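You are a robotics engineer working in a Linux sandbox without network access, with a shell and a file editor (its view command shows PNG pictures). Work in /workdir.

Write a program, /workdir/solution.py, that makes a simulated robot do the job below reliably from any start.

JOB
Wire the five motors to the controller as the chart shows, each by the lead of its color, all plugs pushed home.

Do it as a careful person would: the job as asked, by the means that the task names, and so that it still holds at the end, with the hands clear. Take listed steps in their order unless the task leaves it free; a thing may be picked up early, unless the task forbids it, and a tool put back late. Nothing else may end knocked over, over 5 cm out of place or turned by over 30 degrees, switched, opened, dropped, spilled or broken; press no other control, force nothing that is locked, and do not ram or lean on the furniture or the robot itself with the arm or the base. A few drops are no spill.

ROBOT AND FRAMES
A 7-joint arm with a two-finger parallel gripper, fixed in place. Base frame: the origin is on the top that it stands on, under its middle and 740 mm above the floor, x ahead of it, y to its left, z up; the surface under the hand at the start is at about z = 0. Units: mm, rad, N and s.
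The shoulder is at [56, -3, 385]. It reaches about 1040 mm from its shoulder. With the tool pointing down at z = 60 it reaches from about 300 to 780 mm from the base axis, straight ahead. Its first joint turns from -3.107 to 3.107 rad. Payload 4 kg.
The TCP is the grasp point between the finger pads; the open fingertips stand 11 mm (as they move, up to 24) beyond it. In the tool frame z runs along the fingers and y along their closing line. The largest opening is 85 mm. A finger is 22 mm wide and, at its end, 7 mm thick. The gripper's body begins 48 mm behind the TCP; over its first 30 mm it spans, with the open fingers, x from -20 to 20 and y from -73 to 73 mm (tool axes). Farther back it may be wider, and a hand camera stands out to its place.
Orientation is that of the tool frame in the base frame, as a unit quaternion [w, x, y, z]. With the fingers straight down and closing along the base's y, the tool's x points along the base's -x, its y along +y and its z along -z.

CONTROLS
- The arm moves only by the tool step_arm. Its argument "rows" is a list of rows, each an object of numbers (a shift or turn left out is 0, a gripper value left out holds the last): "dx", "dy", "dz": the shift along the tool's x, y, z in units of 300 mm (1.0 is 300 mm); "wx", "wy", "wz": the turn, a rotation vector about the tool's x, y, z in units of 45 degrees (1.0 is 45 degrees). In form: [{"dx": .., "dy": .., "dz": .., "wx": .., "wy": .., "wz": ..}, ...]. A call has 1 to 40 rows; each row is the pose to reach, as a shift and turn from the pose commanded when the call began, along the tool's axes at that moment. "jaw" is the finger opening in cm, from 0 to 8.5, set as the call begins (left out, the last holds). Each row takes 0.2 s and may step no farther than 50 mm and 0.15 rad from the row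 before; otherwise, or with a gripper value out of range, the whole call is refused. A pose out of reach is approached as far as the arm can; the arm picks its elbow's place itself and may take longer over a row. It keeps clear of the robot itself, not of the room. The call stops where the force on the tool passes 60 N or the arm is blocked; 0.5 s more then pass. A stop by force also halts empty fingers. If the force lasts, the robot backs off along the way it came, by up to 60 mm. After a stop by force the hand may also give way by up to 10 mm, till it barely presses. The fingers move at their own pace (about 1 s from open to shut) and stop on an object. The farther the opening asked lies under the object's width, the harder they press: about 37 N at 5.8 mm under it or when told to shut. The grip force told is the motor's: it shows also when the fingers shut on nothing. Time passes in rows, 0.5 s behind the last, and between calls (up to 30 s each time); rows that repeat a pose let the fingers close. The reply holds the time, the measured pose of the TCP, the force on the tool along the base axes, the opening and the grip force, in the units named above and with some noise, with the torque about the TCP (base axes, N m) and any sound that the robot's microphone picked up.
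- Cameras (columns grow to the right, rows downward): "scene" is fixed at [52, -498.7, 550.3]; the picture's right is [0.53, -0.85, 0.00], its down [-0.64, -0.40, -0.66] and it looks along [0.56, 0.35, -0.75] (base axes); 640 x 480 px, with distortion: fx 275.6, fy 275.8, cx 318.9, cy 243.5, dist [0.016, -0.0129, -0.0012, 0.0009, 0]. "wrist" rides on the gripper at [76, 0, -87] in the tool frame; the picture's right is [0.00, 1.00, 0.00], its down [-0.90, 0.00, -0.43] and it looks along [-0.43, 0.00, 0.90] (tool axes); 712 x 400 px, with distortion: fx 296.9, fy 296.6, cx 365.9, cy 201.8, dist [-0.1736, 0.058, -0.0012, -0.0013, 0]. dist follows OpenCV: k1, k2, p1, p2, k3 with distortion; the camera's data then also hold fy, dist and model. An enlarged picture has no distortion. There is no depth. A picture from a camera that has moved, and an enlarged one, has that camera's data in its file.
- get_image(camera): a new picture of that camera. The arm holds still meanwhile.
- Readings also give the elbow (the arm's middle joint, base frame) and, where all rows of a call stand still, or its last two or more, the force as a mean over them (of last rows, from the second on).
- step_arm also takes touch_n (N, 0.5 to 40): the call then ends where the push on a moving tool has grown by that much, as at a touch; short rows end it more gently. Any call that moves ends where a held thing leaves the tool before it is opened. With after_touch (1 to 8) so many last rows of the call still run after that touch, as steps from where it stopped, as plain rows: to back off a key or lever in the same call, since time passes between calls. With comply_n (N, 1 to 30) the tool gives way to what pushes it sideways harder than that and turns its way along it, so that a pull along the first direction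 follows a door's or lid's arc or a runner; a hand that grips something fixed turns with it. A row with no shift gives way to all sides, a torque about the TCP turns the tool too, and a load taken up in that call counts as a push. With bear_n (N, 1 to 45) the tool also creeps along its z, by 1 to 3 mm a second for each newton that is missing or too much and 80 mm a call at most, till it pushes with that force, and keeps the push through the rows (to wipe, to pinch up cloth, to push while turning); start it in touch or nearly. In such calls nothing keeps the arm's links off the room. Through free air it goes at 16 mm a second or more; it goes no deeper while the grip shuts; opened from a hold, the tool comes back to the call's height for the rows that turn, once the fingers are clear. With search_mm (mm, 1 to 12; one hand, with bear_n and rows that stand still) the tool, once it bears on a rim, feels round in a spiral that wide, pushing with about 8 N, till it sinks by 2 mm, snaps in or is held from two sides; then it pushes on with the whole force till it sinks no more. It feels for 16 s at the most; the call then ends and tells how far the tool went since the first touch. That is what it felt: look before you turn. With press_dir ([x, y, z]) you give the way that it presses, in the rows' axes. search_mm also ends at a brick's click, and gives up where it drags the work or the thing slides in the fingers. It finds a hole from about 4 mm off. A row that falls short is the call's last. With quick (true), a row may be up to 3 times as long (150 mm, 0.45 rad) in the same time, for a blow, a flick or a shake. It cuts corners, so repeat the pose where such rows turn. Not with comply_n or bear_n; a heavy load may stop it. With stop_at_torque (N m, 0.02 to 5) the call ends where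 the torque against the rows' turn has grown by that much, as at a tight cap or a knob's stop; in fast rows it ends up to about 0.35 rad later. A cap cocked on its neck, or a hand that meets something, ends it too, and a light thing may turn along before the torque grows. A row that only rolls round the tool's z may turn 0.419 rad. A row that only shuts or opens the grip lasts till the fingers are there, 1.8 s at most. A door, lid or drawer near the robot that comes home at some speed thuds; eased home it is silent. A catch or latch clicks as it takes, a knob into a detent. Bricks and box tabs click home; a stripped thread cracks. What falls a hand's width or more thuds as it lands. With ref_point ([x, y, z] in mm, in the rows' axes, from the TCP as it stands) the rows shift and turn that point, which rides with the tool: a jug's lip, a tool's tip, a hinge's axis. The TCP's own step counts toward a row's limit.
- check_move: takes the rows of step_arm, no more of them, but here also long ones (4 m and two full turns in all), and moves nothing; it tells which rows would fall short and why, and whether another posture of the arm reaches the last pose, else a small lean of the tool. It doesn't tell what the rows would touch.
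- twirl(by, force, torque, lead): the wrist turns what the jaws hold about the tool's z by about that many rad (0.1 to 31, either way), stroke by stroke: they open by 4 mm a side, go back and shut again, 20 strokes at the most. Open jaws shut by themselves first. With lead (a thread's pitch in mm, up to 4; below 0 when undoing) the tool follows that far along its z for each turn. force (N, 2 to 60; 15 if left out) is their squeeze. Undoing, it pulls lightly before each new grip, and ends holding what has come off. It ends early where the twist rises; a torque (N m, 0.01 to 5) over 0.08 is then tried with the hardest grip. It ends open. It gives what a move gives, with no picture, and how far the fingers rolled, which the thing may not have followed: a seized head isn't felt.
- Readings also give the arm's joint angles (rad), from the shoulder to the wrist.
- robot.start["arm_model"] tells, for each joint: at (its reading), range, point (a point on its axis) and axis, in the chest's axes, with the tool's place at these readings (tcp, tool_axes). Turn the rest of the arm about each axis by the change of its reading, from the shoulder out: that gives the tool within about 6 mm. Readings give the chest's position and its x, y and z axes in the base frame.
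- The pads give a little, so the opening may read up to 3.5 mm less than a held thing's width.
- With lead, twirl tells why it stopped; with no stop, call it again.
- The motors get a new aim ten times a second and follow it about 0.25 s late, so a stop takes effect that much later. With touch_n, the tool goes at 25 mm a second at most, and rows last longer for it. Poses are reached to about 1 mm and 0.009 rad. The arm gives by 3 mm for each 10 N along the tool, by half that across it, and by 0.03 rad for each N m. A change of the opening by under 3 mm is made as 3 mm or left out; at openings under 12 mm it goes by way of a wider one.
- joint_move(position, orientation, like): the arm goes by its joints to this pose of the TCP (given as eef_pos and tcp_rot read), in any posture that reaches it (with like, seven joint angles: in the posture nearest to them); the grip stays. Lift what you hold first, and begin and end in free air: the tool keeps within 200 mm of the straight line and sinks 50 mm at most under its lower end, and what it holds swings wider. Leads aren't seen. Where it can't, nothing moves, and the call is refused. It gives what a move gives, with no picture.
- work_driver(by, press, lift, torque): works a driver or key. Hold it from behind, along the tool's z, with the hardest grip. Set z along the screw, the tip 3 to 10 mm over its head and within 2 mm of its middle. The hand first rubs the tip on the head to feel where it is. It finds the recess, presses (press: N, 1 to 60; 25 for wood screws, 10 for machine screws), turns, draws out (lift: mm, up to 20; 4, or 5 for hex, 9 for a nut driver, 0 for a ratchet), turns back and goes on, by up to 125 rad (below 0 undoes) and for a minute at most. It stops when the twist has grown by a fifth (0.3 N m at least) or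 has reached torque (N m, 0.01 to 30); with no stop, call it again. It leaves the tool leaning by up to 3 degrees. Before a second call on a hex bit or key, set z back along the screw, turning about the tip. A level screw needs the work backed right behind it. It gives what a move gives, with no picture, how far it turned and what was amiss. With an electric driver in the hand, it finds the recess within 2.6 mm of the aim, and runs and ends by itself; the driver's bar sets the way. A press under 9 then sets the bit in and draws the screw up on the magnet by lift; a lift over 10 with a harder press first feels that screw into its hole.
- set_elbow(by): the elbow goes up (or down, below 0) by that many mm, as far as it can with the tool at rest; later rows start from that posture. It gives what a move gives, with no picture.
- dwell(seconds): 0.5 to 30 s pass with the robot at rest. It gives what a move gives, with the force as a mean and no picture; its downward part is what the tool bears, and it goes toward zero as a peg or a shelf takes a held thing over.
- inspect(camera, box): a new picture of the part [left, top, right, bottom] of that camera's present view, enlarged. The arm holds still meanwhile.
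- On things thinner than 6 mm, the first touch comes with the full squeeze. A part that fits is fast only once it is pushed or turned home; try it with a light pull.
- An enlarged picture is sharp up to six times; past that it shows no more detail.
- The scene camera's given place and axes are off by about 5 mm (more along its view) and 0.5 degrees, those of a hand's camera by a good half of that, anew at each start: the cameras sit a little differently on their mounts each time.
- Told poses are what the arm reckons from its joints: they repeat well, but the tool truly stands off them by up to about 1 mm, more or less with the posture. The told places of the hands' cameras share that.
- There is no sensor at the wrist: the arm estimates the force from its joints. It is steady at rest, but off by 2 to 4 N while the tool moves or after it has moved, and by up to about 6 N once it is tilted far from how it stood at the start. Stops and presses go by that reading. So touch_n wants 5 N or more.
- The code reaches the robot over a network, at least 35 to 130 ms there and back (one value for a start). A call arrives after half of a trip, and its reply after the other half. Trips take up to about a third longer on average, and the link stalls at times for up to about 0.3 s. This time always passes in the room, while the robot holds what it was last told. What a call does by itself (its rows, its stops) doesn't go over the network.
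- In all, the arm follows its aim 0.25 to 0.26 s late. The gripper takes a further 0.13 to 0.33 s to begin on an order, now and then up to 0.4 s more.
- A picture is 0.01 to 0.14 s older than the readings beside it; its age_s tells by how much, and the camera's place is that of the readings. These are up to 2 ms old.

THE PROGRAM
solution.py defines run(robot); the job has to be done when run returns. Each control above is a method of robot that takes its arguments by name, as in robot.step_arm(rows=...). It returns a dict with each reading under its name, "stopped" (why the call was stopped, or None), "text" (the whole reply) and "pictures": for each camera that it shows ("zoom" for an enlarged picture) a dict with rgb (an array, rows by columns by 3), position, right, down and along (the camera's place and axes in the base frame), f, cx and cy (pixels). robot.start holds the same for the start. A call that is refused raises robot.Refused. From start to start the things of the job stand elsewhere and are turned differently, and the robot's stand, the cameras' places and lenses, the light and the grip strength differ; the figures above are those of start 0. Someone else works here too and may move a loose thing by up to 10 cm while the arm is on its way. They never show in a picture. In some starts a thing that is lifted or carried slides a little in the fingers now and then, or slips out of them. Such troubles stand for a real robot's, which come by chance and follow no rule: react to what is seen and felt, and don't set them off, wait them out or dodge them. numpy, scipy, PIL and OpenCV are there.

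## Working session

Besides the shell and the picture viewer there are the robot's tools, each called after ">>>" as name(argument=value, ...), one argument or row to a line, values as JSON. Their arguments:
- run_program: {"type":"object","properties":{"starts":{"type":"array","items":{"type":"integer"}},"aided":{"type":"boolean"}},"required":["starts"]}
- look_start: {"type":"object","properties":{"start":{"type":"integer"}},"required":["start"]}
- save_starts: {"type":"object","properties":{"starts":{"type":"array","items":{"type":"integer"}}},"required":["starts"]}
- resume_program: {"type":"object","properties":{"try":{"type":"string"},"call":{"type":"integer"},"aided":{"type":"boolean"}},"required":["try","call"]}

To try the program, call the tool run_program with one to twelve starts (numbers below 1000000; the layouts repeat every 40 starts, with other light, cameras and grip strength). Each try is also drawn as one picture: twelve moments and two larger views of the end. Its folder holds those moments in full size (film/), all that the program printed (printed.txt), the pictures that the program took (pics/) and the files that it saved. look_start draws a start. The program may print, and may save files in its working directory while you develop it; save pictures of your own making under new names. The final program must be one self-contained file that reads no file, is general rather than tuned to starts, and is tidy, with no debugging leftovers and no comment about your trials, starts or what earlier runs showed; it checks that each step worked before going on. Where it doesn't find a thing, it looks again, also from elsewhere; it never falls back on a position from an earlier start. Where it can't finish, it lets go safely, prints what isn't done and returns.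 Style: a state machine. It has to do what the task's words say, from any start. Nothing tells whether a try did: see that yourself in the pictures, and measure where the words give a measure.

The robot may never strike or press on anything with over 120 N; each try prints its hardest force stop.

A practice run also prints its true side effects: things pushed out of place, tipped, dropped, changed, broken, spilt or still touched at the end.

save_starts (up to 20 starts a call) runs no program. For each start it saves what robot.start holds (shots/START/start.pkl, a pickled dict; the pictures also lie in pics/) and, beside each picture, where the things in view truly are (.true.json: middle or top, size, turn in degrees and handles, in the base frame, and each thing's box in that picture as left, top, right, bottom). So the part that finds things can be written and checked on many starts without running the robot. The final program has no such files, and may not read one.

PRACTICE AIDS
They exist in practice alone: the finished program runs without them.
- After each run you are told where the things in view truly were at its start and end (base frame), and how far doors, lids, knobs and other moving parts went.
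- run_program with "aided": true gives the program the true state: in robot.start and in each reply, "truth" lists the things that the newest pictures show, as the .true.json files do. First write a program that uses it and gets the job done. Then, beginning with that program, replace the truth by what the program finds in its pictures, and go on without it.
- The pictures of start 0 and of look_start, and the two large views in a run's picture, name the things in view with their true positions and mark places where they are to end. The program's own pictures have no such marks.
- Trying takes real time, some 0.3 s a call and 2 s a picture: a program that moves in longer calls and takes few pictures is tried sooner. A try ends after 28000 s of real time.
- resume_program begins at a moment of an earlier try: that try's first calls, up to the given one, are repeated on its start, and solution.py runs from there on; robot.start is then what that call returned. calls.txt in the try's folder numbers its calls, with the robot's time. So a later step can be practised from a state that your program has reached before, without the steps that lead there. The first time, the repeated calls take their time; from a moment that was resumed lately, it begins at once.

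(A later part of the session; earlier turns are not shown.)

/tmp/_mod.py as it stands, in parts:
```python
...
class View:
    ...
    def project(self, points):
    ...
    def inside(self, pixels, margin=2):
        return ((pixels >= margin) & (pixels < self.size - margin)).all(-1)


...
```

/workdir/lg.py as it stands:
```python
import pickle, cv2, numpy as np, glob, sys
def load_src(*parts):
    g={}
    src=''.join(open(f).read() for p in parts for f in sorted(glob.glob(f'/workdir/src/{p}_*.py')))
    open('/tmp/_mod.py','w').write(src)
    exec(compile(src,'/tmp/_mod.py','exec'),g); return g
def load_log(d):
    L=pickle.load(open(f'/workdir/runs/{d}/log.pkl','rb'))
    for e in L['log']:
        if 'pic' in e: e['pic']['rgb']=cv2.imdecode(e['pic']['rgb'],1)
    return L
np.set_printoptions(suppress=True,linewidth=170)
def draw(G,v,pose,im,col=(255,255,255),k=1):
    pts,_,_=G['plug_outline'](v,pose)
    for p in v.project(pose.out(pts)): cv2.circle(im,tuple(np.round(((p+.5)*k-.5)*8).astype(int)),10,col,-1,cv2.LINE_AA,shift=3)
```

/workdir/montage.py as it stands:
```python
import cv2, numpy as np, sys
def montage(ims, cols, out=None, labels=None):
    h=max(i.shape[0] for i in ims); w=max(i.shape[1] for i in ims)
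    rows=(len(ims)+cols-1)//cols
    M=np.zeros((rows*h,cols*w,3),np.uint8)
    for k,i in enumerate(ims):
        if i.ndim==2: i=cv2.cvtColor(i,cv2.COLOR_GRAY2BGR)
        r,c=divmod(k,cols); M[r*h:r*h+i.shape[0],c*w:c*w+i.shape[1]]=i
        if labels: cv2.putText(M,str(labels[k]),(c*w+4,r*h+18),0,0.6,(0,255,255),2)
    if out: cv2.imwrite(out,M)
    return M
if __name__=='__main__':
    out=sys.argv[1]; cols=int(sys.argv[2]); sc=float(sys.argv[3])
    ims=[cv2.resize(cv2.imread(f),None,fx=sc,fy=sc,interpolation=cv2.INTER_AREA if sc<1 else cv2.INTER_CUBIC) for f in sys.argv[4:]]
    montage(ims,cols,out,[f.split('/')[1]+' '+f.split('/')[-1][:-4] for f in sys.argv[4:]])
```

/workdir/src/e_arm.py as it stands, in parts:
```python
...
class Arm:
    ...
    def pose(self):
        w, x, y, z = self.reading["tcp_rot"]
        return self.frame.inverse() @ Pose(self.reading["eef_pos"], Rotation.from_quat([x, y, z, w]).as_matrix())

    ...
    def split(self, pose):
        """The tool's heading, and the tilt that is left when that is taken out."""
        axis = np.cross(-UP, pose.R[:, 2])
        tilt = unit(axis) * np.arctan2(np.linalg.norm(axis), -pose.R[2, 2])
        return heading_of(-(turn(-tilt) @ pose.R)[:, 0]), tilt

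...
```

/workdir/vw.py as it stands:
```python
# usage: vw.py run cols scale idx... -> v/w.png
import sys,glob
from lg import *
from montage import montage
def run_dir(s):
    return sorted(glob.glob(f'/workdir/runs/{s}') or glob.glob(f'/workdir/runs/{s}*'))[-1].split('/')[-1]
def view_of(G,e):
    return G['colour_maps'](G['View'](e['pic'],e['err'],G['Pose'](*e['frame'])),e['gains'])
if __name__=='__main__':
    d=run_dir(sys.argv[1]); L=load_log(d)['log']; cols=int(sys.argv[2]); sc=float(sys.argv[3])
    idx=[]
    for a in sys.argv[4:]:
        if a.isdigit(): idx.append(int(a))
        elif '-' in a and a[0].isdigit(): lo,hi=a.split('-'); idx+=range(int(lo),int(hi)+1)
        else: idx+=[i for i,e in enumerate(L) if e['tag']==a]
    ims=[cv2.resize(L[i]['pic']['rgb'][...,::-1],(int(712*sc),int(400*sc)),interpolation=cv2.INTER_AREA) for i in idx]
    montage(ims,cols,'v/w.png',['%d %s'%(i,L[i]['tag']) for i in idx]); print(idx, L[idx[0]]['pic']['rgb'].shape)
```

>>> run_program(
  starts=[6,20,9,24],
)

```text
start 6: the program ran to its end; ended at 445 s after 289 calls; force stops 0; side effects: rig lead x a is still touched; picture: runs/014_start6/film.png
truly, at the start (base frame, mm): red motor lead middle [679.0, -239.0, 3.0]; red plug middle [675.0, -145.0, 6.0], turned -16.0 degrees; red plug middle [733.0, -162.0, 6.0], turned -16.0 degrees; green motor lead middle [393.0, -277.0, 4.0]; green plug middle [354.0, -191.0, 6.0], turned 5.0 degrees; green plug middle [414.0, -186.0, 6.0], turned 5.0 degrees; blue motor lead middle [876.0, -207.0, 3.0]; blue plug middle [826.0, -128.0, 6.0], turned 14.0 degrees; blue plug middle [884.0, -114.0, 6.0], turned 14.0 degrees; yellow motor lead middle [211.0, -151.0, 3.0]; yellow plug middle [152.0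, -78.0, 6.0], turned 21.0 degrees; yellow plug middle [208.0, -57.0, 6.0], turned 21.0 degrees; orange motor lead middle [455.0, -250.0, 3.0]; orange plug middle [461.0, -156.0, 6.0], turned -23.0 degrees; orange plug middle [517.0, -179.0, 6.0], turned -23.0 degrees
truly, at the end (base frame, mm): red motor lead middle [581.0, -228.0, 23.0]; red plug middle [625.0, -181.0, 73.0], turned -62.0 degrees; red plug middle [647.0, -159.0, 6.0], turned -30.0 degrees; green motor lead middle [393.0, -277.0, 4.0]; green plug middle [354.0, -191.0, 6.0], turned 5.0 degrees; green plug middle [414.0, -186.0, 6.0], turned 5.0 degrees; blue motor lead middle [878.0, -207.0, 3.0]; blue plug middle [826.0, -128.0, 6.0], turned 14.0 degrees; yellow motor lead middle [211.0, -151.0, 3.0]; yellow plug middle [152.0, -78.0, 6.0], turned 21.0 degrees; yellow plug middle [208.0, -57.0, 6.0], turned 21.0 degrees; orange motor lead middle [455.0, -250.0, 3.0]; orange plug middle [461.0, -156.0, 6.0], turned -23.0 degrees; orange plug middle [517.0, -179.0, 6.0], turned -23.0 degrees; wiring chart middle [574.0, 154.0, 133.0], turned -4.0 degrees

start 20: the program ran to its end; ended at 299 s after 191 calls; force stops 0; side effects: rig lead y a is still touched; picture: runs/014_start20/film.png
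truly, at the start (base frame, mm): red motor lead middle [778.0, -232.0, 3.0]; red plug middle [742.0, -155.0, 6.0], turned 20.0 degrees; red plug middle [799.0, -135.0, 6.0], turned 20.0 degrees; green motor lead middle [399.0, -276.0, 3.0]; green plug middle [422.0, -185.0, 6.0], turned -33.0 degrees; green plug middle [473.0, -217.0, 6.0], turned -33.0 degrees; blue motor lead middle [876.0, -356.0, -3.0]; blue plug middle [835.0, -272.0, 6.0], turned 7.0 degrees; blue plug middle [895.0, -265.0, 6.0], turned 7.0 degrees; yellow motor lead middle [272.0, -107.0, 4.0]; yellow plug middle [210.0, -30.0, 6.0], turned 23.0 degrees; yellow plug middle [265.0, -6.0, 6.0], turned 24.0 degrees; orange motor lead middle [532.0, -270.0, 3.0]; orange plug middle [544.0, -177.0, 6.0], turned -26.0 degrees; orange plug middle [598.0, -203.0, 6.0], turned -26.0 degrees; wiring chart middle [607.0, 190.0, 133.0], turned -3.0 degrees
truly, at the end (base frame, mm): red motor lead middle [778.0, -232.0, 3.0]; red plug middle [742.0, -154.0, 6.0], turned 20.0 degrees; red plug middle [799.0, -135.0, 6.0], turned 20.0 degrees; green motor lead middle [654.0, -211.0, 24.0]; green plug middle [611.0, -109.0, 66.0], turned -175.0 degrees; green plug middle [687.0, -168.0, 11.0], turned 161.0 degrees; blue motor lead middle [876.0, -356.0, -3.0]; blue plug middle [835.0, -272.0, 6.0], turned 7.0 degrees; blue plug middle [895.0, -265.0, 6.0], turned 7.0 degrees; yellow motor lead middle [272.0, -107.0, 4.0]; yellow plug middle [265.0, -6.0, 6.0], turned 24.0 degrees; orange motor lead middle [541.0, -268.0, 3.0]; orange plug middle [569.0, -178.0, 6.0], turned -33.0 degrees; orange plug middle [592.0, -203.0, 6.0], turned -19.0 degrees; wiring chart middle [607.0, 190.0, 133.0], turned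 -3.0 degrees

start 9: the program crashed; ended at 271 s after 182 calls; force stops 0; side effects: rig lead x b is still touched; picture: runs/014_start9/film.png
truly, at the start (base frame, mm): red motor lead middle [671.0, -118.0, 9.0]; red plug middle [682.0, -20.0, 6.0], turned -24.0 degrees; red plug middle [737.0, -45.0, 6.0], turned -24.0 degrees; green motor lead middle [484.0, -131.0, 3.0]; green plug middle [414.0, -69.0, 6.0], turned 30.0 degrees; green plug middle [465.0, -39.0, 6.0], turned 30.0 degrees; blue motor lead middle [922.0, -185.0, 3.0]; blue plug middle [888.0, -97.0, 6.0], turned 2.0 degrees; blue plug middle [948.0, -95.0, 6.0], turned 2.0 degrees; yellow motor lead middle [360.0, -102.0, 3.0]; yellow plug middle [338.0, -14.0, 6.0], turned 4.0 degrees; yellow plug middle [398.0, -11.0, 6.0], turned 4.0 degrees; orange motor lead middle [648.0, -176.0, 3.0]; orange plug middle [590.0, -102.0, 6.0], turned 19.0 degrees; orange plug middle [647.0, -82.0, 6.0], turned 19.0 degrees
truly, at the end (base frame, mm): red motor lead middle [834.0, -112.0, 12.0]; red plug middle [819.0, -33.0, 6.0], turned -14.0 degrees; red plug middle [845.0, -9.0, 34.0], turned 0.0 degrees; green motor lead middle [484.0, -131.0, 3.0]; green plug middle [414.0, -69.0, 6.0], turned 30.0 degrees; green plug middle [465.0, -39.0, 6.0], turned 30.0 degrees; blue motor lead middle [922.0, -185.0, 3.0]; blue plug middle [889.0, -97.0, 6.0], turned 3.0 degrees; blue plug middle [948.0, -95.0, 6.0], turned 2.0 degrees; yellow motor lead middle [360.0, -102.0, 3.0]; yellow plug middle [338.0, -14.0, 6.0], turned 4.0 degrees; yellow plug middle [398.0, -11.0, 6.0], turned 4.0 degrees; orange motor lead middle [648.0, -176.0, 3.0]; orange plug middle [590.0, -102.0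, 6.0], turned 19.0 degrees; orange plug middle [647.0, -82.0, 6.0], turned 19.0 degrees; wiring chart middle [513.0, 301.0, 133.0], turned -9.0 degrees
Traceback (most recent call last):
  File "solution.py", line 1362, in run
    sn,F,give=press(over+min(15,(27-F)*give/max(F,3)),np.zeros(3))
              ~~~~~^^^^^^^^^^^^^^^^^^^^^^^^^^^^^^^^^^^^^^^^^^^^^^^
  File "solution.py", line 1355, in press
    arm.run_rows(steps,aim); aim=steps[-1]; over=o; ang=a
    ~~~~~~~~~~~~^^^^^^^^^^^
  File "solution.py", line 581, in run_rows
    self.reading = self.robot.step_arm(rows=rows, **options)
                   ~~~~~~~~~~~~~~~~~~~^^^^^^^^^^^^^^^^^^^^^^
  File "solution.py", line 1288, in g
    r=f(**kw); s.n+=1; arm=s.job.arm
Refused: the rows must be a list of 1 to 40 entries

start 24: the program ran to its end; ended at 431 s after 287 calls; force stops 0; side effects: rig lead x is still touched; picture: runs/014_start24/film.png
truly, at the start (base frame, mm): red motor lead middle [652.0, -210.0, 3.0]; red plug middle [578.0, -152.0, 6.0], turned 34.0 degrees; red plug middle [628.0, -119.0, 6.0], turned 34.0 degrees; green motor lead middle [400.0, -221.0, 5.0]; green plug middle [344.0, -157.0, 6.0], turned 23.0 degrees; green plug middle [381.0, -126.0, 6.0], turned 28.0 degrees; blue motor lead middle [861.0, -153.0, 3.0]; blue plug middle [806.0, -76.0, 6.0], turned 17.0 degrees; blue plug middle [864.0, -59.0, 6.0], turned 17.0 degrees; yellow motor lead middle [209.0, -202.0, 3.0]; yellow plug middle [147.0, -132.0, 6.0], turned 23.0 degrees; yellow plug middle [202.0, -108.0, 6.0], turned 23.0 degrees; orange motor lead middle [437.0, -209.0, 3.0]; orange plug middle [453.0, -104.0, 6.0], turned -26.0 degrees; orange plug middle [513.0, -159.0, 6.0], turned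 -32.0 degrees
truly, at the end (base frame, mm): red motor lead middle [581.0, -171.0, 74.0]; red plug middle [526.0, -120.0, 17.0], turned 35.0 degrees; red plug middle [536.0, -149.0, 35.0], turned 31.0 degrees; green motor lead middle [403.0, -220.0, 4.0]; green plug middle [343.0, -157.0, 6.0], turned 22.0 degrees; green plug middle [381.0, -127.0, 6.0], turned 30.0 degrees; blue motor lead middle [861.0, -153.0, 3.0]; blue plug middle [806.0, -76.0, 6.0], turned 17.0 degrees; blue plug middle [864.0, -59.0, 6.0], turned 17.0 degrees; yellow motor lead middle [209.0, -202.0, 3.0]; yellow plug middle [147.0, -132.0, 6.0], turned 23.0 degrees; yellow plug middle [202.0, -108.0, 6.0], turned 23.0 degrees; orange motor lead middle [431.0, -203.0, 3.0]; orange plug middle [452.0, -104.0, 6.0], turned -25.0 degrees; orange plug middle [463.0, -140.0, 6.0], turned -4.0 degrees; wiring chart middle [534.0, 216.0, 133.0], turned -18.0 degrees
```

```bash
cd /workdir; for s in 6 20 9 24; do echo == $s; grep -h '^G\|^R\|^  o' runs/014_start$s/trace.txt | sed 's/ p[0-9]*//g' | head -42; done
```

```text
== 6
G {} [-4.9 0.7 24.1][17.7 -1.2 0.5] 19.6 [-5.1 0.4 24.4][18.7 -1.1 0.5] 19.6 reach 637
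  o3 [0 0 0] F [-1 10 1] d1.7 dp [-0.4 -10.6 0.3] dr [-0.7 -0.4 -0.7] 19.3 
  o18 [0 0 0] F [-3 21 3] d2.1 dp [-0.1 -24.7 0.7] dr [-1.7 -0.6 -1.4] 19.3 
  o25 [0 0 0] F [-4 28 4] d2.2 dp [-0.2 -30.9 1.0] dr [-2.2 -0.5 -1.7] 19.3 
  o25 [0 -4 0] F [-4 27 3] d2.7 dp [-0.4 -30.4 1.7] dr [-2.2 -0.1 -1.7] 19.3 
  o25 [0 4 0] F [-1 26 2] d4.2 dp [-0.7 -29.0 2.9] dr [-2.2 -0.8 -1.6] 18.8 
  o25 [5 0 0] F [1 2 0] d13.2 dp [-3.6 -20.4 2.3] dr [-1.6 0.1 -0.6] 0.0 
  o25 [-5 0 0] F [0 4 0] d11.8 dp [-3.1 -21.8 1.9] dr [-1.3 0.2 -0.5] 0.0 
  o25 [0 0 0] F [-0 3 -0] d12.8 dp [-3.0 -20.9 2.0] dr [-1.4 -0.1 -0.5] 0.0 
R {} FAIL
  o-25 [0 0 0] F [-0 -1 1] d-36.2 dp [-4.4 -20.3 2.6] dr [-1.4 0.1 -0.5] 0.0 
G {'roll': 3} [-8.4 0.4 22.5][9.1 2.6 -0.5] 18.8 [-8.7 0.4 22.9][8.8 1.5 -0.1] 18.8 reach 696
  o3 [0 0 0] F [-1 9 1] d2.7 dp [-0.2 -9.7 1.4] dr [-0.7 0.2 -0.4] 18.5 
  o18 [0 0 0] F [-4 19 1] d4.8 dp [-0.5 -22.2 1.6] dr [-1.7 0.0 -1.1] 18.5 
  o27 [0 0 0] F [-6 26 3] d6.3 dp [-0.5 -29.1 1.9] dr [-2.3 0.2 -1.5] 18.5 
  o27 [0 -4 0] F [-7 25 4] d7.5 dp [-0.6 -28.0 2.3] dr [-2.0 0.0 -1.5] 18.8 
  o27 [0 4 0] F [-1 25 3] d9.4 dp [-0.6 -26.2 3.1] dr [-1.9 -0.2 -1.3] 17.9 
  o27 [5 0 0] F [-6 22 4] d10.9 dp [-0.4 -24.7 2.6] dr [-1.8 0.1 -1.2] 17.9 S
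R {'roll': 3} snap
  o-25 [0 0 0] F [0 1 0] d-22.6 dp [-1.4 -7.4 1.0] dr [0.4 0.3 -0.4] 17.9 
G {'roll': -3} [-3.5 0.7 22.8][17.3 -0.8 0.2] 19.3 [-4.1 0.8 23.1][16.7 -0.6 0.1] 19.3 reach 649
  o3 [0 0 0] F [-1 10 0] d1.3 dp [-0.4 -11.0 0.5] dr [-0.9 -0.1 -0.6] 19.3 
  o18 [0 0 0] F [-4 24 2] d1.5 dp [-0.8 -25.4 1.1] dr [-1.8 -0.2 -1.4] 19.3 
  o22 [0 0 0] F [-4 27 2] d1.4 dp [-0.9 -28.9 1.2] dr [-2.1 -0.2 -1.6] 19.3 
  o22 [0 -4 0] F [-3 24 0] d1.8 dp [-0.8 -28.5 1.6] dr [-1.8 0.2 -2.1] 19.3 
  o22 [0 4 0] F [-2 22 0] d3.3 dp [-1.1 -27.0 3.3] dr [-2.1 -0.2 -1.8] 18.8 
  o22 [5 0 0] F [-3 21 -1] d3.1 dp [-1.0 -27.3 3.1] dr [-1.9 0.4 -1.6] 18.8 
  o22 [-5 0 0] F [-3 23 -2] d3.2 dp [-1.2 -27.0 3.6] dr [-2.2 -0.3 -1.9] 18.8 
  o22 [0 0 0] F [-3 21 -2] d3.1 dp [-1.0 -27.2 3.5] dr [-2.0 0.2 -1.8] 18.8 
R {'roll': -3} FAIL
  o-25 [0 0 0] F [-2 -2 2] d-15.3 dp [-0.5 -0.1 -0.7] dr [0.1 0.1 -0.0] 18.8 
G {'pitch': -6} [-4.0 0.4 24.4][12.5 3.4 0.1] 19.3 [-4.3 0.5 24.4][13.1 3.3 0.7] 19.3 reach 673
  o3 [0 0 0] F [-3 10 2] d2.2 dp [-0.5 -10.0 0.5] dr [-1.0 -0.2 -0.5] 18.8 
  o18 [0 0 0] F [-5 22 3] d2.8 dp [-0.3 -23.8 0.8] dr [-2.1 -0.3 -1.3] 18.8 
  o23 [0 0 0] F [-6 26 3] d2.9 dp [-0.3 -28.6 1.0] dr [-2.5 -0.2 -1.4] 18.8 
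  o23 [0 -4 0] F [-7 25 2] d2.8 dp [-0.2 -28.6 0.9] dr [-2.5 0.3 -1.8] 18.8 
  o23 [0 4 0] F [-2 25 -0] d4.1 dp [-0.8 -27.3 3.0] dr [-2.6 -0.0 -1.8] 18.5 
  o23 [5 0 0] F [-3 22 1] d4.2 dp [-0.9 -27.4 2.8] dr [-2.5 0.1 -1.7] 18.5 
  o23 [-5 0 0] F [-6 23 -1] d3.7 dp [-1.1 -27.6 3.1] dr [-2.4 -0.2 -1.7] 18.5 
  o23 [0 0 0] F [-4 23 -1] d4.0 dp [-1.1 -27.3 2.7] dr [-2.7 -0.1 -1.8] 18.5 
R {'pitch': -6} FAIL
  o-25 [0 0 0] F [-1 -3 0] d-14.9 dp [-0.9 0.6 -0.9] dr [-0.2 0.2 -0.2] 18.5 
== 20
G {} [-3.7 -0.0 23.5][17.4 0.7 -0.2] 19.6 [-3.5 0.4 23.8][17.7 -0.2 -0.0] 19.6 reach 694
  o3 [0 0 0] F [0 8 -0] d1.7 dp [-0.3 -10.6 -0.0] dr [-0.9 -0.2 -0.5] 19.6 
  o18 [0 0 0] F [1 19 1] d3.9 dp [-0.7 -22.9 0.5] dr [-1.7 -0.2 -1.3] 19.2 
  o28 [0 0 0] F [2 25 1] d5.2 dp [-0.4 -31.5 0.8] dr [-2.2 0.1 -1.7] 19.2 
  o28 [0 -4 0] F [-1 26 1] d5.6 dp [-0.6 -31.1 1.1] dr [-2.2 0.5 -1.9] 19.6 
  o28 [0 4 0] F [-0 24 -1] d8.6 dp [-0.4 -28.3 1.7] dr [-2.0 -0.2 -1.5] 18.8 S
R {} snap
  o-25 [0 0 0] F [-1 -20 -4] d8.3 dp [0.9 23.0 0.8] dr [1.3 0.8 1.5] 18.8 
== 9
G {} [-3.6 1.6 23.6][19.0 -0.7 0.2] 19.6 [-4.2 1.0 23.7][18.4 -1.1 -0.2] 19.6 reach 681
  o3 [0 0 0] F [1 8 -1] d2.9 dp [-0.4 -9.4 0.1] dr [-0.9 -0.0 -0.7] 19.2 
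  o18 [0 0 0] F [-0 20 -1] d3.7 dp [-0.6 -23.1 0.4] dr [-1.8 -0.1 -1.5] 19.2 
  o27 [0 0 0] F [0 26 -1] d3.7 dp [-0.7 -31.5 0.6] dr [-2.5 -0.0 -2.0] 19.2 
  o27 [0 -4 0] F [-2 26 -1] d4.4 dp [-0.4 -30.8 1.4] dr [-2.5 0.5 -1.9] 19.6 
  o27 [0 4 0] F [-0 23 -4] d10.9 dp [-0.6 -24.6 1.6] dr [-2.0 -0.3 -1.5] 18.8 S
R {} snap
  o-25 [0 0 0] F [-1 -20 0] d10.4 dp [0.5 24.9 0.4] dr [1.8 0.3 1.1] 18.8 
G {'roll': 3} [-5.1 0.6 22.5][16.3 -3.4 0.2] 19.6 [-5.3 1.1 22.5][15.6 -3.4 -0.1] 19.6 reach 697
  o3 [0 0 0] F [-2 -23 4] d-14.4 dp [-1.8 -25.4 2.7] dr [-4.2 0.1 0.4] 18.0 
  o18 [0 0 0] F [-3 -11 3] d-14.5 dp [-1.6 -39.9 3.1] dr [-5.4 -0.1 -0.3] 18.0 
  o33 [0 0 0] F [-3 1 2] d-14.3 dp [-2.0 -54.2 3.5] dr [-6.6 -0.1 -1.1] 18.0 
  o33 [0 -4 0] F [-4 1 0] d-14.2 dp [-2.2 -54.1 3.3] dr [-6.5 -0.4 -1.0] 18.0 
  o33 [0 4 0] F [-1 1 0] d-13.9 dp [-2.1 -53.7 4.6] dr [-6.7 -0.1 -1.1] 18.0 
  o33 [5 0 0] F [-0 0 -1] d-14.1 dp [-2.0 -54.2 4.6] dr [-6.6 0.1 -1.0] 18.0 
  o33 [-5 0 0] F [-3 2 -2] d-14.2 dp [-2.0 -54.0 3.9] dr [-6.3 0.1 -0.7] 18.0 
  o33 [0 0 0] F [-1 2 -1] d-13.8 dp [-2.0 -53.8 4.5] dr [-6.5 0.1 -0.9] 18.0 
R {'roll': 3} FAIL
  o-25 [0 0 0] F [-3 -24 5] d-42.1 dp [-1.4 -25.1 5.4] dr [-4.2 0.1 0.6] 18.0 
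G {'roll': -3} [-4.1 0.8 23.8][18.2 -0.9 -0.1] 19.6 [-4.0 1.1 23.7][18.6 -1.1 0.5] 19.6 reach 680
  o3 [0 0 0] F [19 -1 -10] d13.5 dp [-6.3 0.6 3.9] dr [0.4 0.6 0.3] 3.6 
  o-2 [0 0 0] F [19 -5 -10] d13.5 dp [-6.3 5.9 3.9] dr [0.5 0.6 0.4] 3.6 
  o-65 [0 0 0] F [3 -24 4] d-21.5 dp [-1.5 33.1 -5.3] dr [1.8 0.4 1.7] 0.0 
  o-65 [0 -4 0] F [3 -25 5] d-21.4 dp [-1.7 33.2 -5.0] dr [1.8 0.4 1.6] 0.0 
  o-65 [0 4 0] F [4 -25 4] d-21.5 dp [-1.6 33.2 -4.4] dr [1.6 0.5 1.5] 0.0 
  o-65 [5 0 0] F [3 -26 3] d-21.5 dp [-1.7 33.3 -4.9] dr [1.7 0.6 1.3] 0.0 
  o-65 [-5 0 0] F [3 -26 5] d-21.6 dp [-1.2 33.0 -5.0] dr [1.7 0.5 1.6] 0.0 
  o-65 [0 0 0] F [3 -26 3] d-21.5 dp [-1.6 33.1 -5.0] dr [1.8 0.4 1.6] 0.0 
R {'roll': -3} FAIL
  o-25 [0 0 0] F [5 0 2] d-13.5 dp [-4.3 1.9 -2.0] dr [-0.2 0.4 0.0] 0.0 
G {'pitch': -6} [-3.1 1.2 21.9][18.2 -0.8 0.1] 19.6 [-3.7 1.2 22.2][18.2 -1.0 0.2] 19.6 reach 683
  o3 [0 0 0] F [0 -25 4] d-0.8 dp [-1.1 -13.2 3.1] dr [-0.6 0.1 -0.5] 18.4 
  o18 [0 0 0] F [-1 -13 4] d-0.9 dp [-1.2 -27.9 3.2] dr [-1.4 0.1 -1.1] 18.4 
  o33 [0 0 0] F [-2 -1 3] d-0.7 dp [-1.3 -42.1 3.3] dr [-2.5 0.1 -1.8] 18.4 
  o33 [0 -4 0] F [-0 -2 2] d-0.9 dp [-1.6 -42.2 3.7] dr [-2.7 -0.1 -1.8] 18.0 
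  o33 [0 4 0] F [-2 -1 3] d-0.3 dp [-1.3 -41.8 3.9] dr [-2.5 -0.1 -1.7] 18.0 
  o33 [5 0 0] F [1 -2 1] d-0.1 dp [-1.5 -41.5 5.1] dr [-2.9 0.2 -1.7] 18.0 
  o33 [-5 0 0] F [-2 -1 3] d-0.2 dp [-1.6 -41.5 3.4] dr [-2.4 0.0 -1.7] 18.0 
  o33 [0 0 0] F [2 -3 1] d0.1 dp [-1.9 -41.3 5.0] dr [-2.6 0.3 -1.6] 18.0 
R {'pitch': -6} FAIL
  o-25 [0 0 0] F [2 -43 5] d-9.1 dp [-1.1 5.8 2.0] dr [0.8 0.3 0.6] 18.0 
G {} [-4.9 0.8 23.7][17.8 -0.9 -0.4] 19.6 [-4.8 1.3 23.5][18.8 -1.2 0.6] 19.6 reach 679
== 24
G {} [-3.1 0.4 23.7][-0.2 27.9 -0.1] 17.9 [-3.0 0.7 23.7][0.1 27.6 -0.2] 17.9 reach 296
  o3 [0 0 0] F [6 22 -4] d0.3 dp [0.1 -11.8 1.3] dr [-1.8 0.1 -0.1] 17.9 
  o6 [0 0 0] F [5 15 -3] d6.5 dp [0.2 -8.2 1.1] dr [-1.5 -0.0 -0.1] 17.9 S
R {} snap
  o-25 [0 0 0] F [0 -3 0] d-14.9 dp [-0.6 0.5 -0.0] dr [-0.3 -0.1 0.0] 17.9 
G {'roll': 3} [-2.3 0.1 23.4][0.2 30.0 -0.2] 17.9 [-2.8 0.8 23.5][0.4 29.6 -0.2] 17.9 reach 304
  o3 [0 0 0] F [8 19 -5] d0.4 dp [-0.0 -11.9 0.7] dr [-1.2 0.2 -0.4] 17.9 
  o8 [0 0 0] F [11 28 -7] d1.0 dp [-0.2 -16.5 1.3] dr [-1.8 0.1 -0.6] 17.9 
  o8 [0 -4 0] F [7 18 -4] d7.2 dp [-0.0 -10.5 0.8] dr [-1.2 0.3 -0.2] 17.9 S
R {'roll': 3} snap
  o-25 [0 0 0] F [1 -3 -3] d-14.7 dp [-0.2 0.6 0.4] dr [0.1 0.2 0.2] 17.9 
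G {'roll': -3} [-3.0 0.7 23.7][0.0 28.1 -0.2] 17.9 [-3.2 0.8 23.8][0.3 28.0 -0.2] 17.9 reach 298
  o3 [0 0 0] F [8 20 -4] d-0.8 dp [0.4 -13.0 0.9] dr [-1.4 0.3 -0.1] 17.9 
  o7 [0 0 0] F [11 27 -3] d-0.2 dp [0.1 -16.6 1.1] dr [-2.0 0.4 -0.2] 17.9 
  o7 [0 -4 0] F [10 28 -5] d0.0 dp [0.3 -16.4 1.2] dr [-1.8 0.6 -0.7] 18.2 
  o7 [0 4 0] F [7 18 -3] d6.5 dp [-0.1 -10.2 0.9] dr [-1.3 -0.2 -0.1] 17.9 S
R {'roll': -3} snap
  o-25 [0 0 0] F [-12 -34 3] d4.4 dp [-0.3 19.0 -1.0] dr [2.2 0.7 0.3] 18.2 
G {'pitch': -6} [-2.3 0.3 23.0][0.3 27.4 -0.2] 17.9 [-2.2 0.7 23.2][0.2 27.9 -0.2] 17.9 reach 297
  o3 [0 0 0] F [9 26 -3] d-0.3 dp [0.2 -12.3 1.6] dr [-1.6 0.5 -0.6] 17.9 
  o3 [0 -4 0] F [7 20 -2] d1.0 dp [0.5 -11.1 1.4] dr [-1.4 1.0 -0.4] 17.9 
  o3 [0 4 0] F [7 16 1] d4.2 dp [-0.0 -8.0 0.2] dr [-1.2 -0.1 0.3] 18.2 
  o3 [5 0 0] F [7 12 2] d5.6 dp [0.1 -6.6 0.0] dr [-1.3 0.5 0.0] 17.9 S
R {'pitch': -6} snap
  o-25 [0 0 0] F [1 -3 4] d-14.8 dp [-0.0 0.6 -0.3] dr [-0.2 0.4 0.1] 17.9 
G {} [-1.9 0.7 22.9][0.2 26.8 -0.2] 17.9 [-2.3 1.0 23.1][0.4 27.2 -0.2] 17.9 reach 293
  o3 [0 0 0] F [10 21 -2] d-0.7 dp [0.0 -12.7 1.3] dr [-1.8 0.1 -0.2] 17.9 
  o7 [0 0 0] F [14 27 -5] d-0.2 dp [-0.3 -16.2 1.4] dr [-2.0 0.1 -0.4] 17.9 
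  o7 [0 -4 0] F [11 27 -7] d0.1 dp [-0.1 -15.9 1.5] dr [-1.8 0.4 -0.5] 17.9 
  o7 [0 4 0] F [9 14 -2] d6.3 dp [-0.5 -9.9 0.9] dr [-1.2 -0.5 0.2] 17.9 S
R {} snap
  o-25 [0 0 0] F [1 -5 -2] d-15.0 dp [0.3 0.4 0.4] dr [-0.1 0.1 0.1] 17.9 
```

```bash
cd /workdir && cat > t_top.py <<'EOF'
# top-down mosaics of the surveys: t_top.py cols run:which ...
from vw import *
G=load_src('a','b','c')
def top(L,idx,k=1.0):
    xs,ys=np.meshgrid(np.arange(-340,400,1/k),np.arange(30,-290,-1/k)); pts=np.stack([xs,ys,0*xs+8],-1)
    out=np.zeros(xs.shape+(3,),np.uint8); best=np.full(xs.shape,1e9)
    for i in idx:
        e=L[i]; v=G['View'](e['pic'],e['err'],G['Pose'](*e['frame'])); px=v.project(pts)
        d=np.where(v.inside(px),np.linalg.norm(pts-v.pose.p,axis=-1),1e9)
        out=np.where((d<best)[...,None],G['sample'](v.rgb,px),out); best=np.minimum(best,d)
    return out[...,::-1].copy()
if __name__=='__main__':
    ims=[];lab=[]; k=float(sys.argv[2])
    for a in sys.argv[3:]:
        r,w=a.split(':'); L=load_log(run_dir(r))['log']; S=[i for i,e in enumerate(L) if e['tag']=='survey']; S=[S[i:i+3] for i in range(0,len(S),3)]
        for n in (range(len(S)) if w=='all' else map(int,w.split(','))): ims.append(top(L,S[n],k)); lab.append('%s %d p%d'%(r[4:],n,S[n][0]))
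    montage(ims,int(sys.argv[1]),'v/w.png',lab)
EOF
python t_top.py 3 0.65 012_start2:0,2,3,4,5,8 012_start6:0,1,3,5,7,10 012_start16:0,1,2,3,5,6,7,8,9 012_start19:0,2,4,10,11,12
```

```text
(no output)
```

View /workdir/v/w.png

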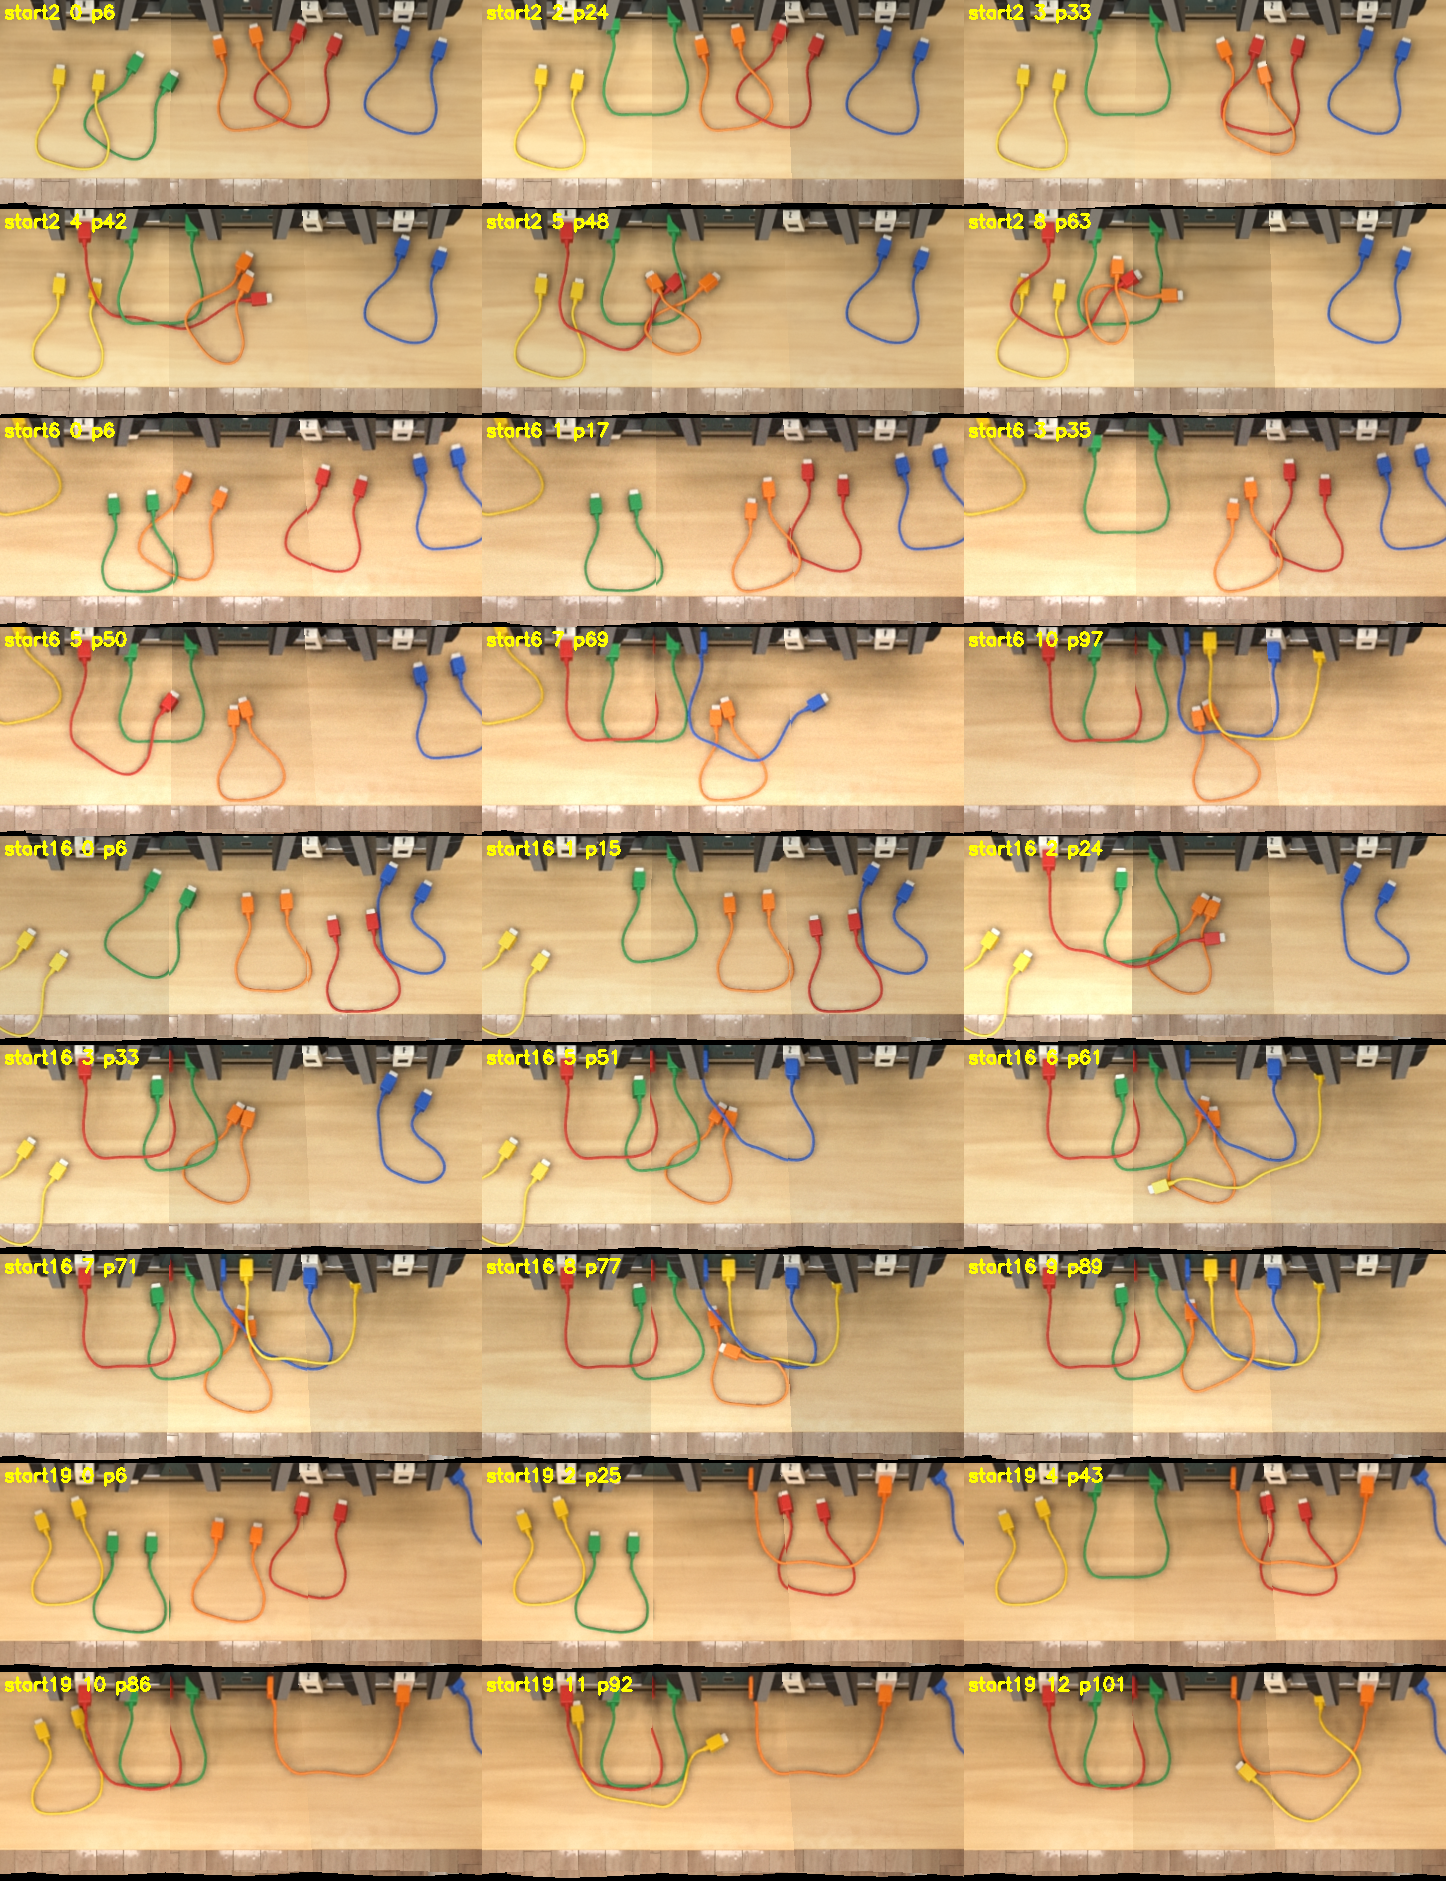

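```bash
cd /workdir && grep -B7 -A3 'r[0-9]*: [^T]' runs/012_start19/trace.txt | cut -c1-170 | head -40; echo ======; tail -n 75 runs/012_start5/trace.txt | grep -v '^choose\|^look_cl' | cut -c1-150 | head -48; python t_top.py 3 0.65 012_start5:2,3,6,7,9,10,11,12,13,14,15,16
```

```text
check_seat #131 t=212 p42
    gap 6 1.5
survey #133 t=214 p43 p44 p45
    r[184 -44]102/1.4/0/0 r[126 -32]102/1.4/0/0 b[409 49]123/1.2/0/0 y[-219 -40]109/1.3/18/0 y[-276 -61]110/1.3/11/1
choose #139 t=222
    plan red [126.0 -31.9 6.0] hd 102  b0 a0 sock 5 cord 0.0 cost 0.0 lean/roll [-0 0] tip 0 reach 601
look_closely #140 t=226 p46 p47 p48
    #144 [154.0 33.3 108.0] F [7 -1 0] 27.6 r4: the force on the tool passed its limit at 75 N (the readings are from after the stop);
choose #145 t=229
    plan red [125.3 -32.2 5.9] hd 101  b0 a0 sock 5 cord 0.0 cost 0.0 lean/roll [-0 0] tip 0 reach 600
grasp #147 t=234 p49
======
    plan yellow [30.8 -142.7 5.9] hd 166  b0 a8 sock 3 cord 0.0 cost 1.0 lean/roll [-0 0] tip 0 reach 499
grasp #287 t=448 p96
    #289 [38.3 -144.8 23.9] F [-0 2 2] 26.4 r11: T
    held [-8.3 -0.1 18.8][0.2 -0.7 -0.1] 0.90 18.0 prior [-7.8 0.0 18.7][0.0 -0.5 0.0]
carry #292 t=455
push #294 t=461 p97
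    held [-7.8 1.0 18.8][0.2 -0.4 0.2] 0.93 18.0 prior [-8.3 -0.1 18.8][0.2 -0.7 -0.1]
    socket [0.1 -0.1 -0.1]
    #297 [38.6 -18.8 53.2] F [0 -1 1] 18.0 r19: T heard: snap
check_seat #299 t=470 p98
    gap 3 1.4
survey #301 t=471 p99 p100 p101
    r[-170 -33]111/1.4/0/1 b[347 -66]53/1.3/0/0 b[298 -30]53/1.2/180/0
    plan red [-170.1 -33.3 5.9] hd 111  b0 a1 sock None cord 46.0 cost 9.2 lean/roll [-0 0] tip 0 reach 296
grasp #308 t=484
    #310 [-156.0 -79.1 24.1] F [0 2 1] 26.8 r11: T
lay_down #312 t=492
    #313 [-81.2 -155.9 79.7] F [0 1 1] 3.1  heard: pop
survey #318 t=502 p102 p103 p104
    r[-100 -100]114/1.3/30/1 b[298 -29]53/1.4/174/0 b[347 -65]53/1.4/0/0
    plan red [-100.0 -100.4 5.9] hd 114  b30 a1 sock None cord 0.0 cost 6.0 lean/roll [-0 0] tip 5 reach 356
    plan red [-100.3 -100.0 5.8] hd 114  b57 a0 sock None cord 0.0 cost 6.0 lean/roll [-0 0] tip 5 reach 356
grasp #331 t=520
    #333 [-99.5 -101.5 35.8] F [-1 1 0] 27.1 r9: T
survey #335 t=526 p108 p109 p110
    r[-101 -100]115/1.4/19/0 b[298 -30]53/1.4/181/0 b[346 -66]53/1.3/0/0
    plan red [-100.8 -100.1 5.9] hd 115  b19 a0 sock None cord 34.0 cost 8.6 lean/roll [-0 0] tip 0 reach 382
grasp #342 t=538
    #344 [-83.6 -132.1 27.8] F [0 0 2] 27.1 r10: T
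lay_down #346 t=545
survey #351 t=553 p111 p112 p113
    r[-151 -167]146/1.5/55/0 b[298 -30]53/1.4/175/0 b[347 -66]53/1.3/0/0
    plan red [-150.6 -167.2 6.0] hd 146  b55 a0 sock None cord 0.0 cost 6.0 lean/roll [-0 0] tip 5 reach 344
    plan red [-151.0 -167.4 5.8] hd 145  b89 a0 sock None cord 0.0 cost 6.0 lean/roll [-0 0] tip 5 reach 344
grasp #364 t=571
    #366 [-149.2 -167.8 35.6] F [-0 1 1] 27.1 r8: T
survey #368 t=577 p117 p118 p119
    r[-151 -167]145/1.5/51/0 b[347 -66]54/1.4/0/0 b[298 -30]53/1.3/181/0
    plan red [-150.6 -167.3 5.9] hd 145  b51 a0 sock None cord 0.0 cost 9.0 lean/roll [-0 0] tip 5 reach 344
    plan red [-151.2 -167.4 5.8] hd 145  b88 a0 sock None cord 0.0 cost 9.0 lean/roll [-0 0] tip 5 reach 343
grasp #381 t=595
    #383 [-149.5 -167.8 35.7] F [-1 1 1] 27.1 r9: T
survey #385 t=601 p123 p124 p125
    r[-151 -167]145/1.5/53/0 b[298 -30]53/1.4/174/0 b[347 -66]53/1.3/0/0
    plan red [-150.6 -167.3 6.0] hd 145  b53 a0 sock None cord 34.0 cost 9.9 lean/roll [-0 0] tip 0 reach 378
grasp #392 t=614
    #394 [-121.4 -187.5 24.0] F [-0 1 1] 27.1 r10: T
lay_down #396 t=621
```

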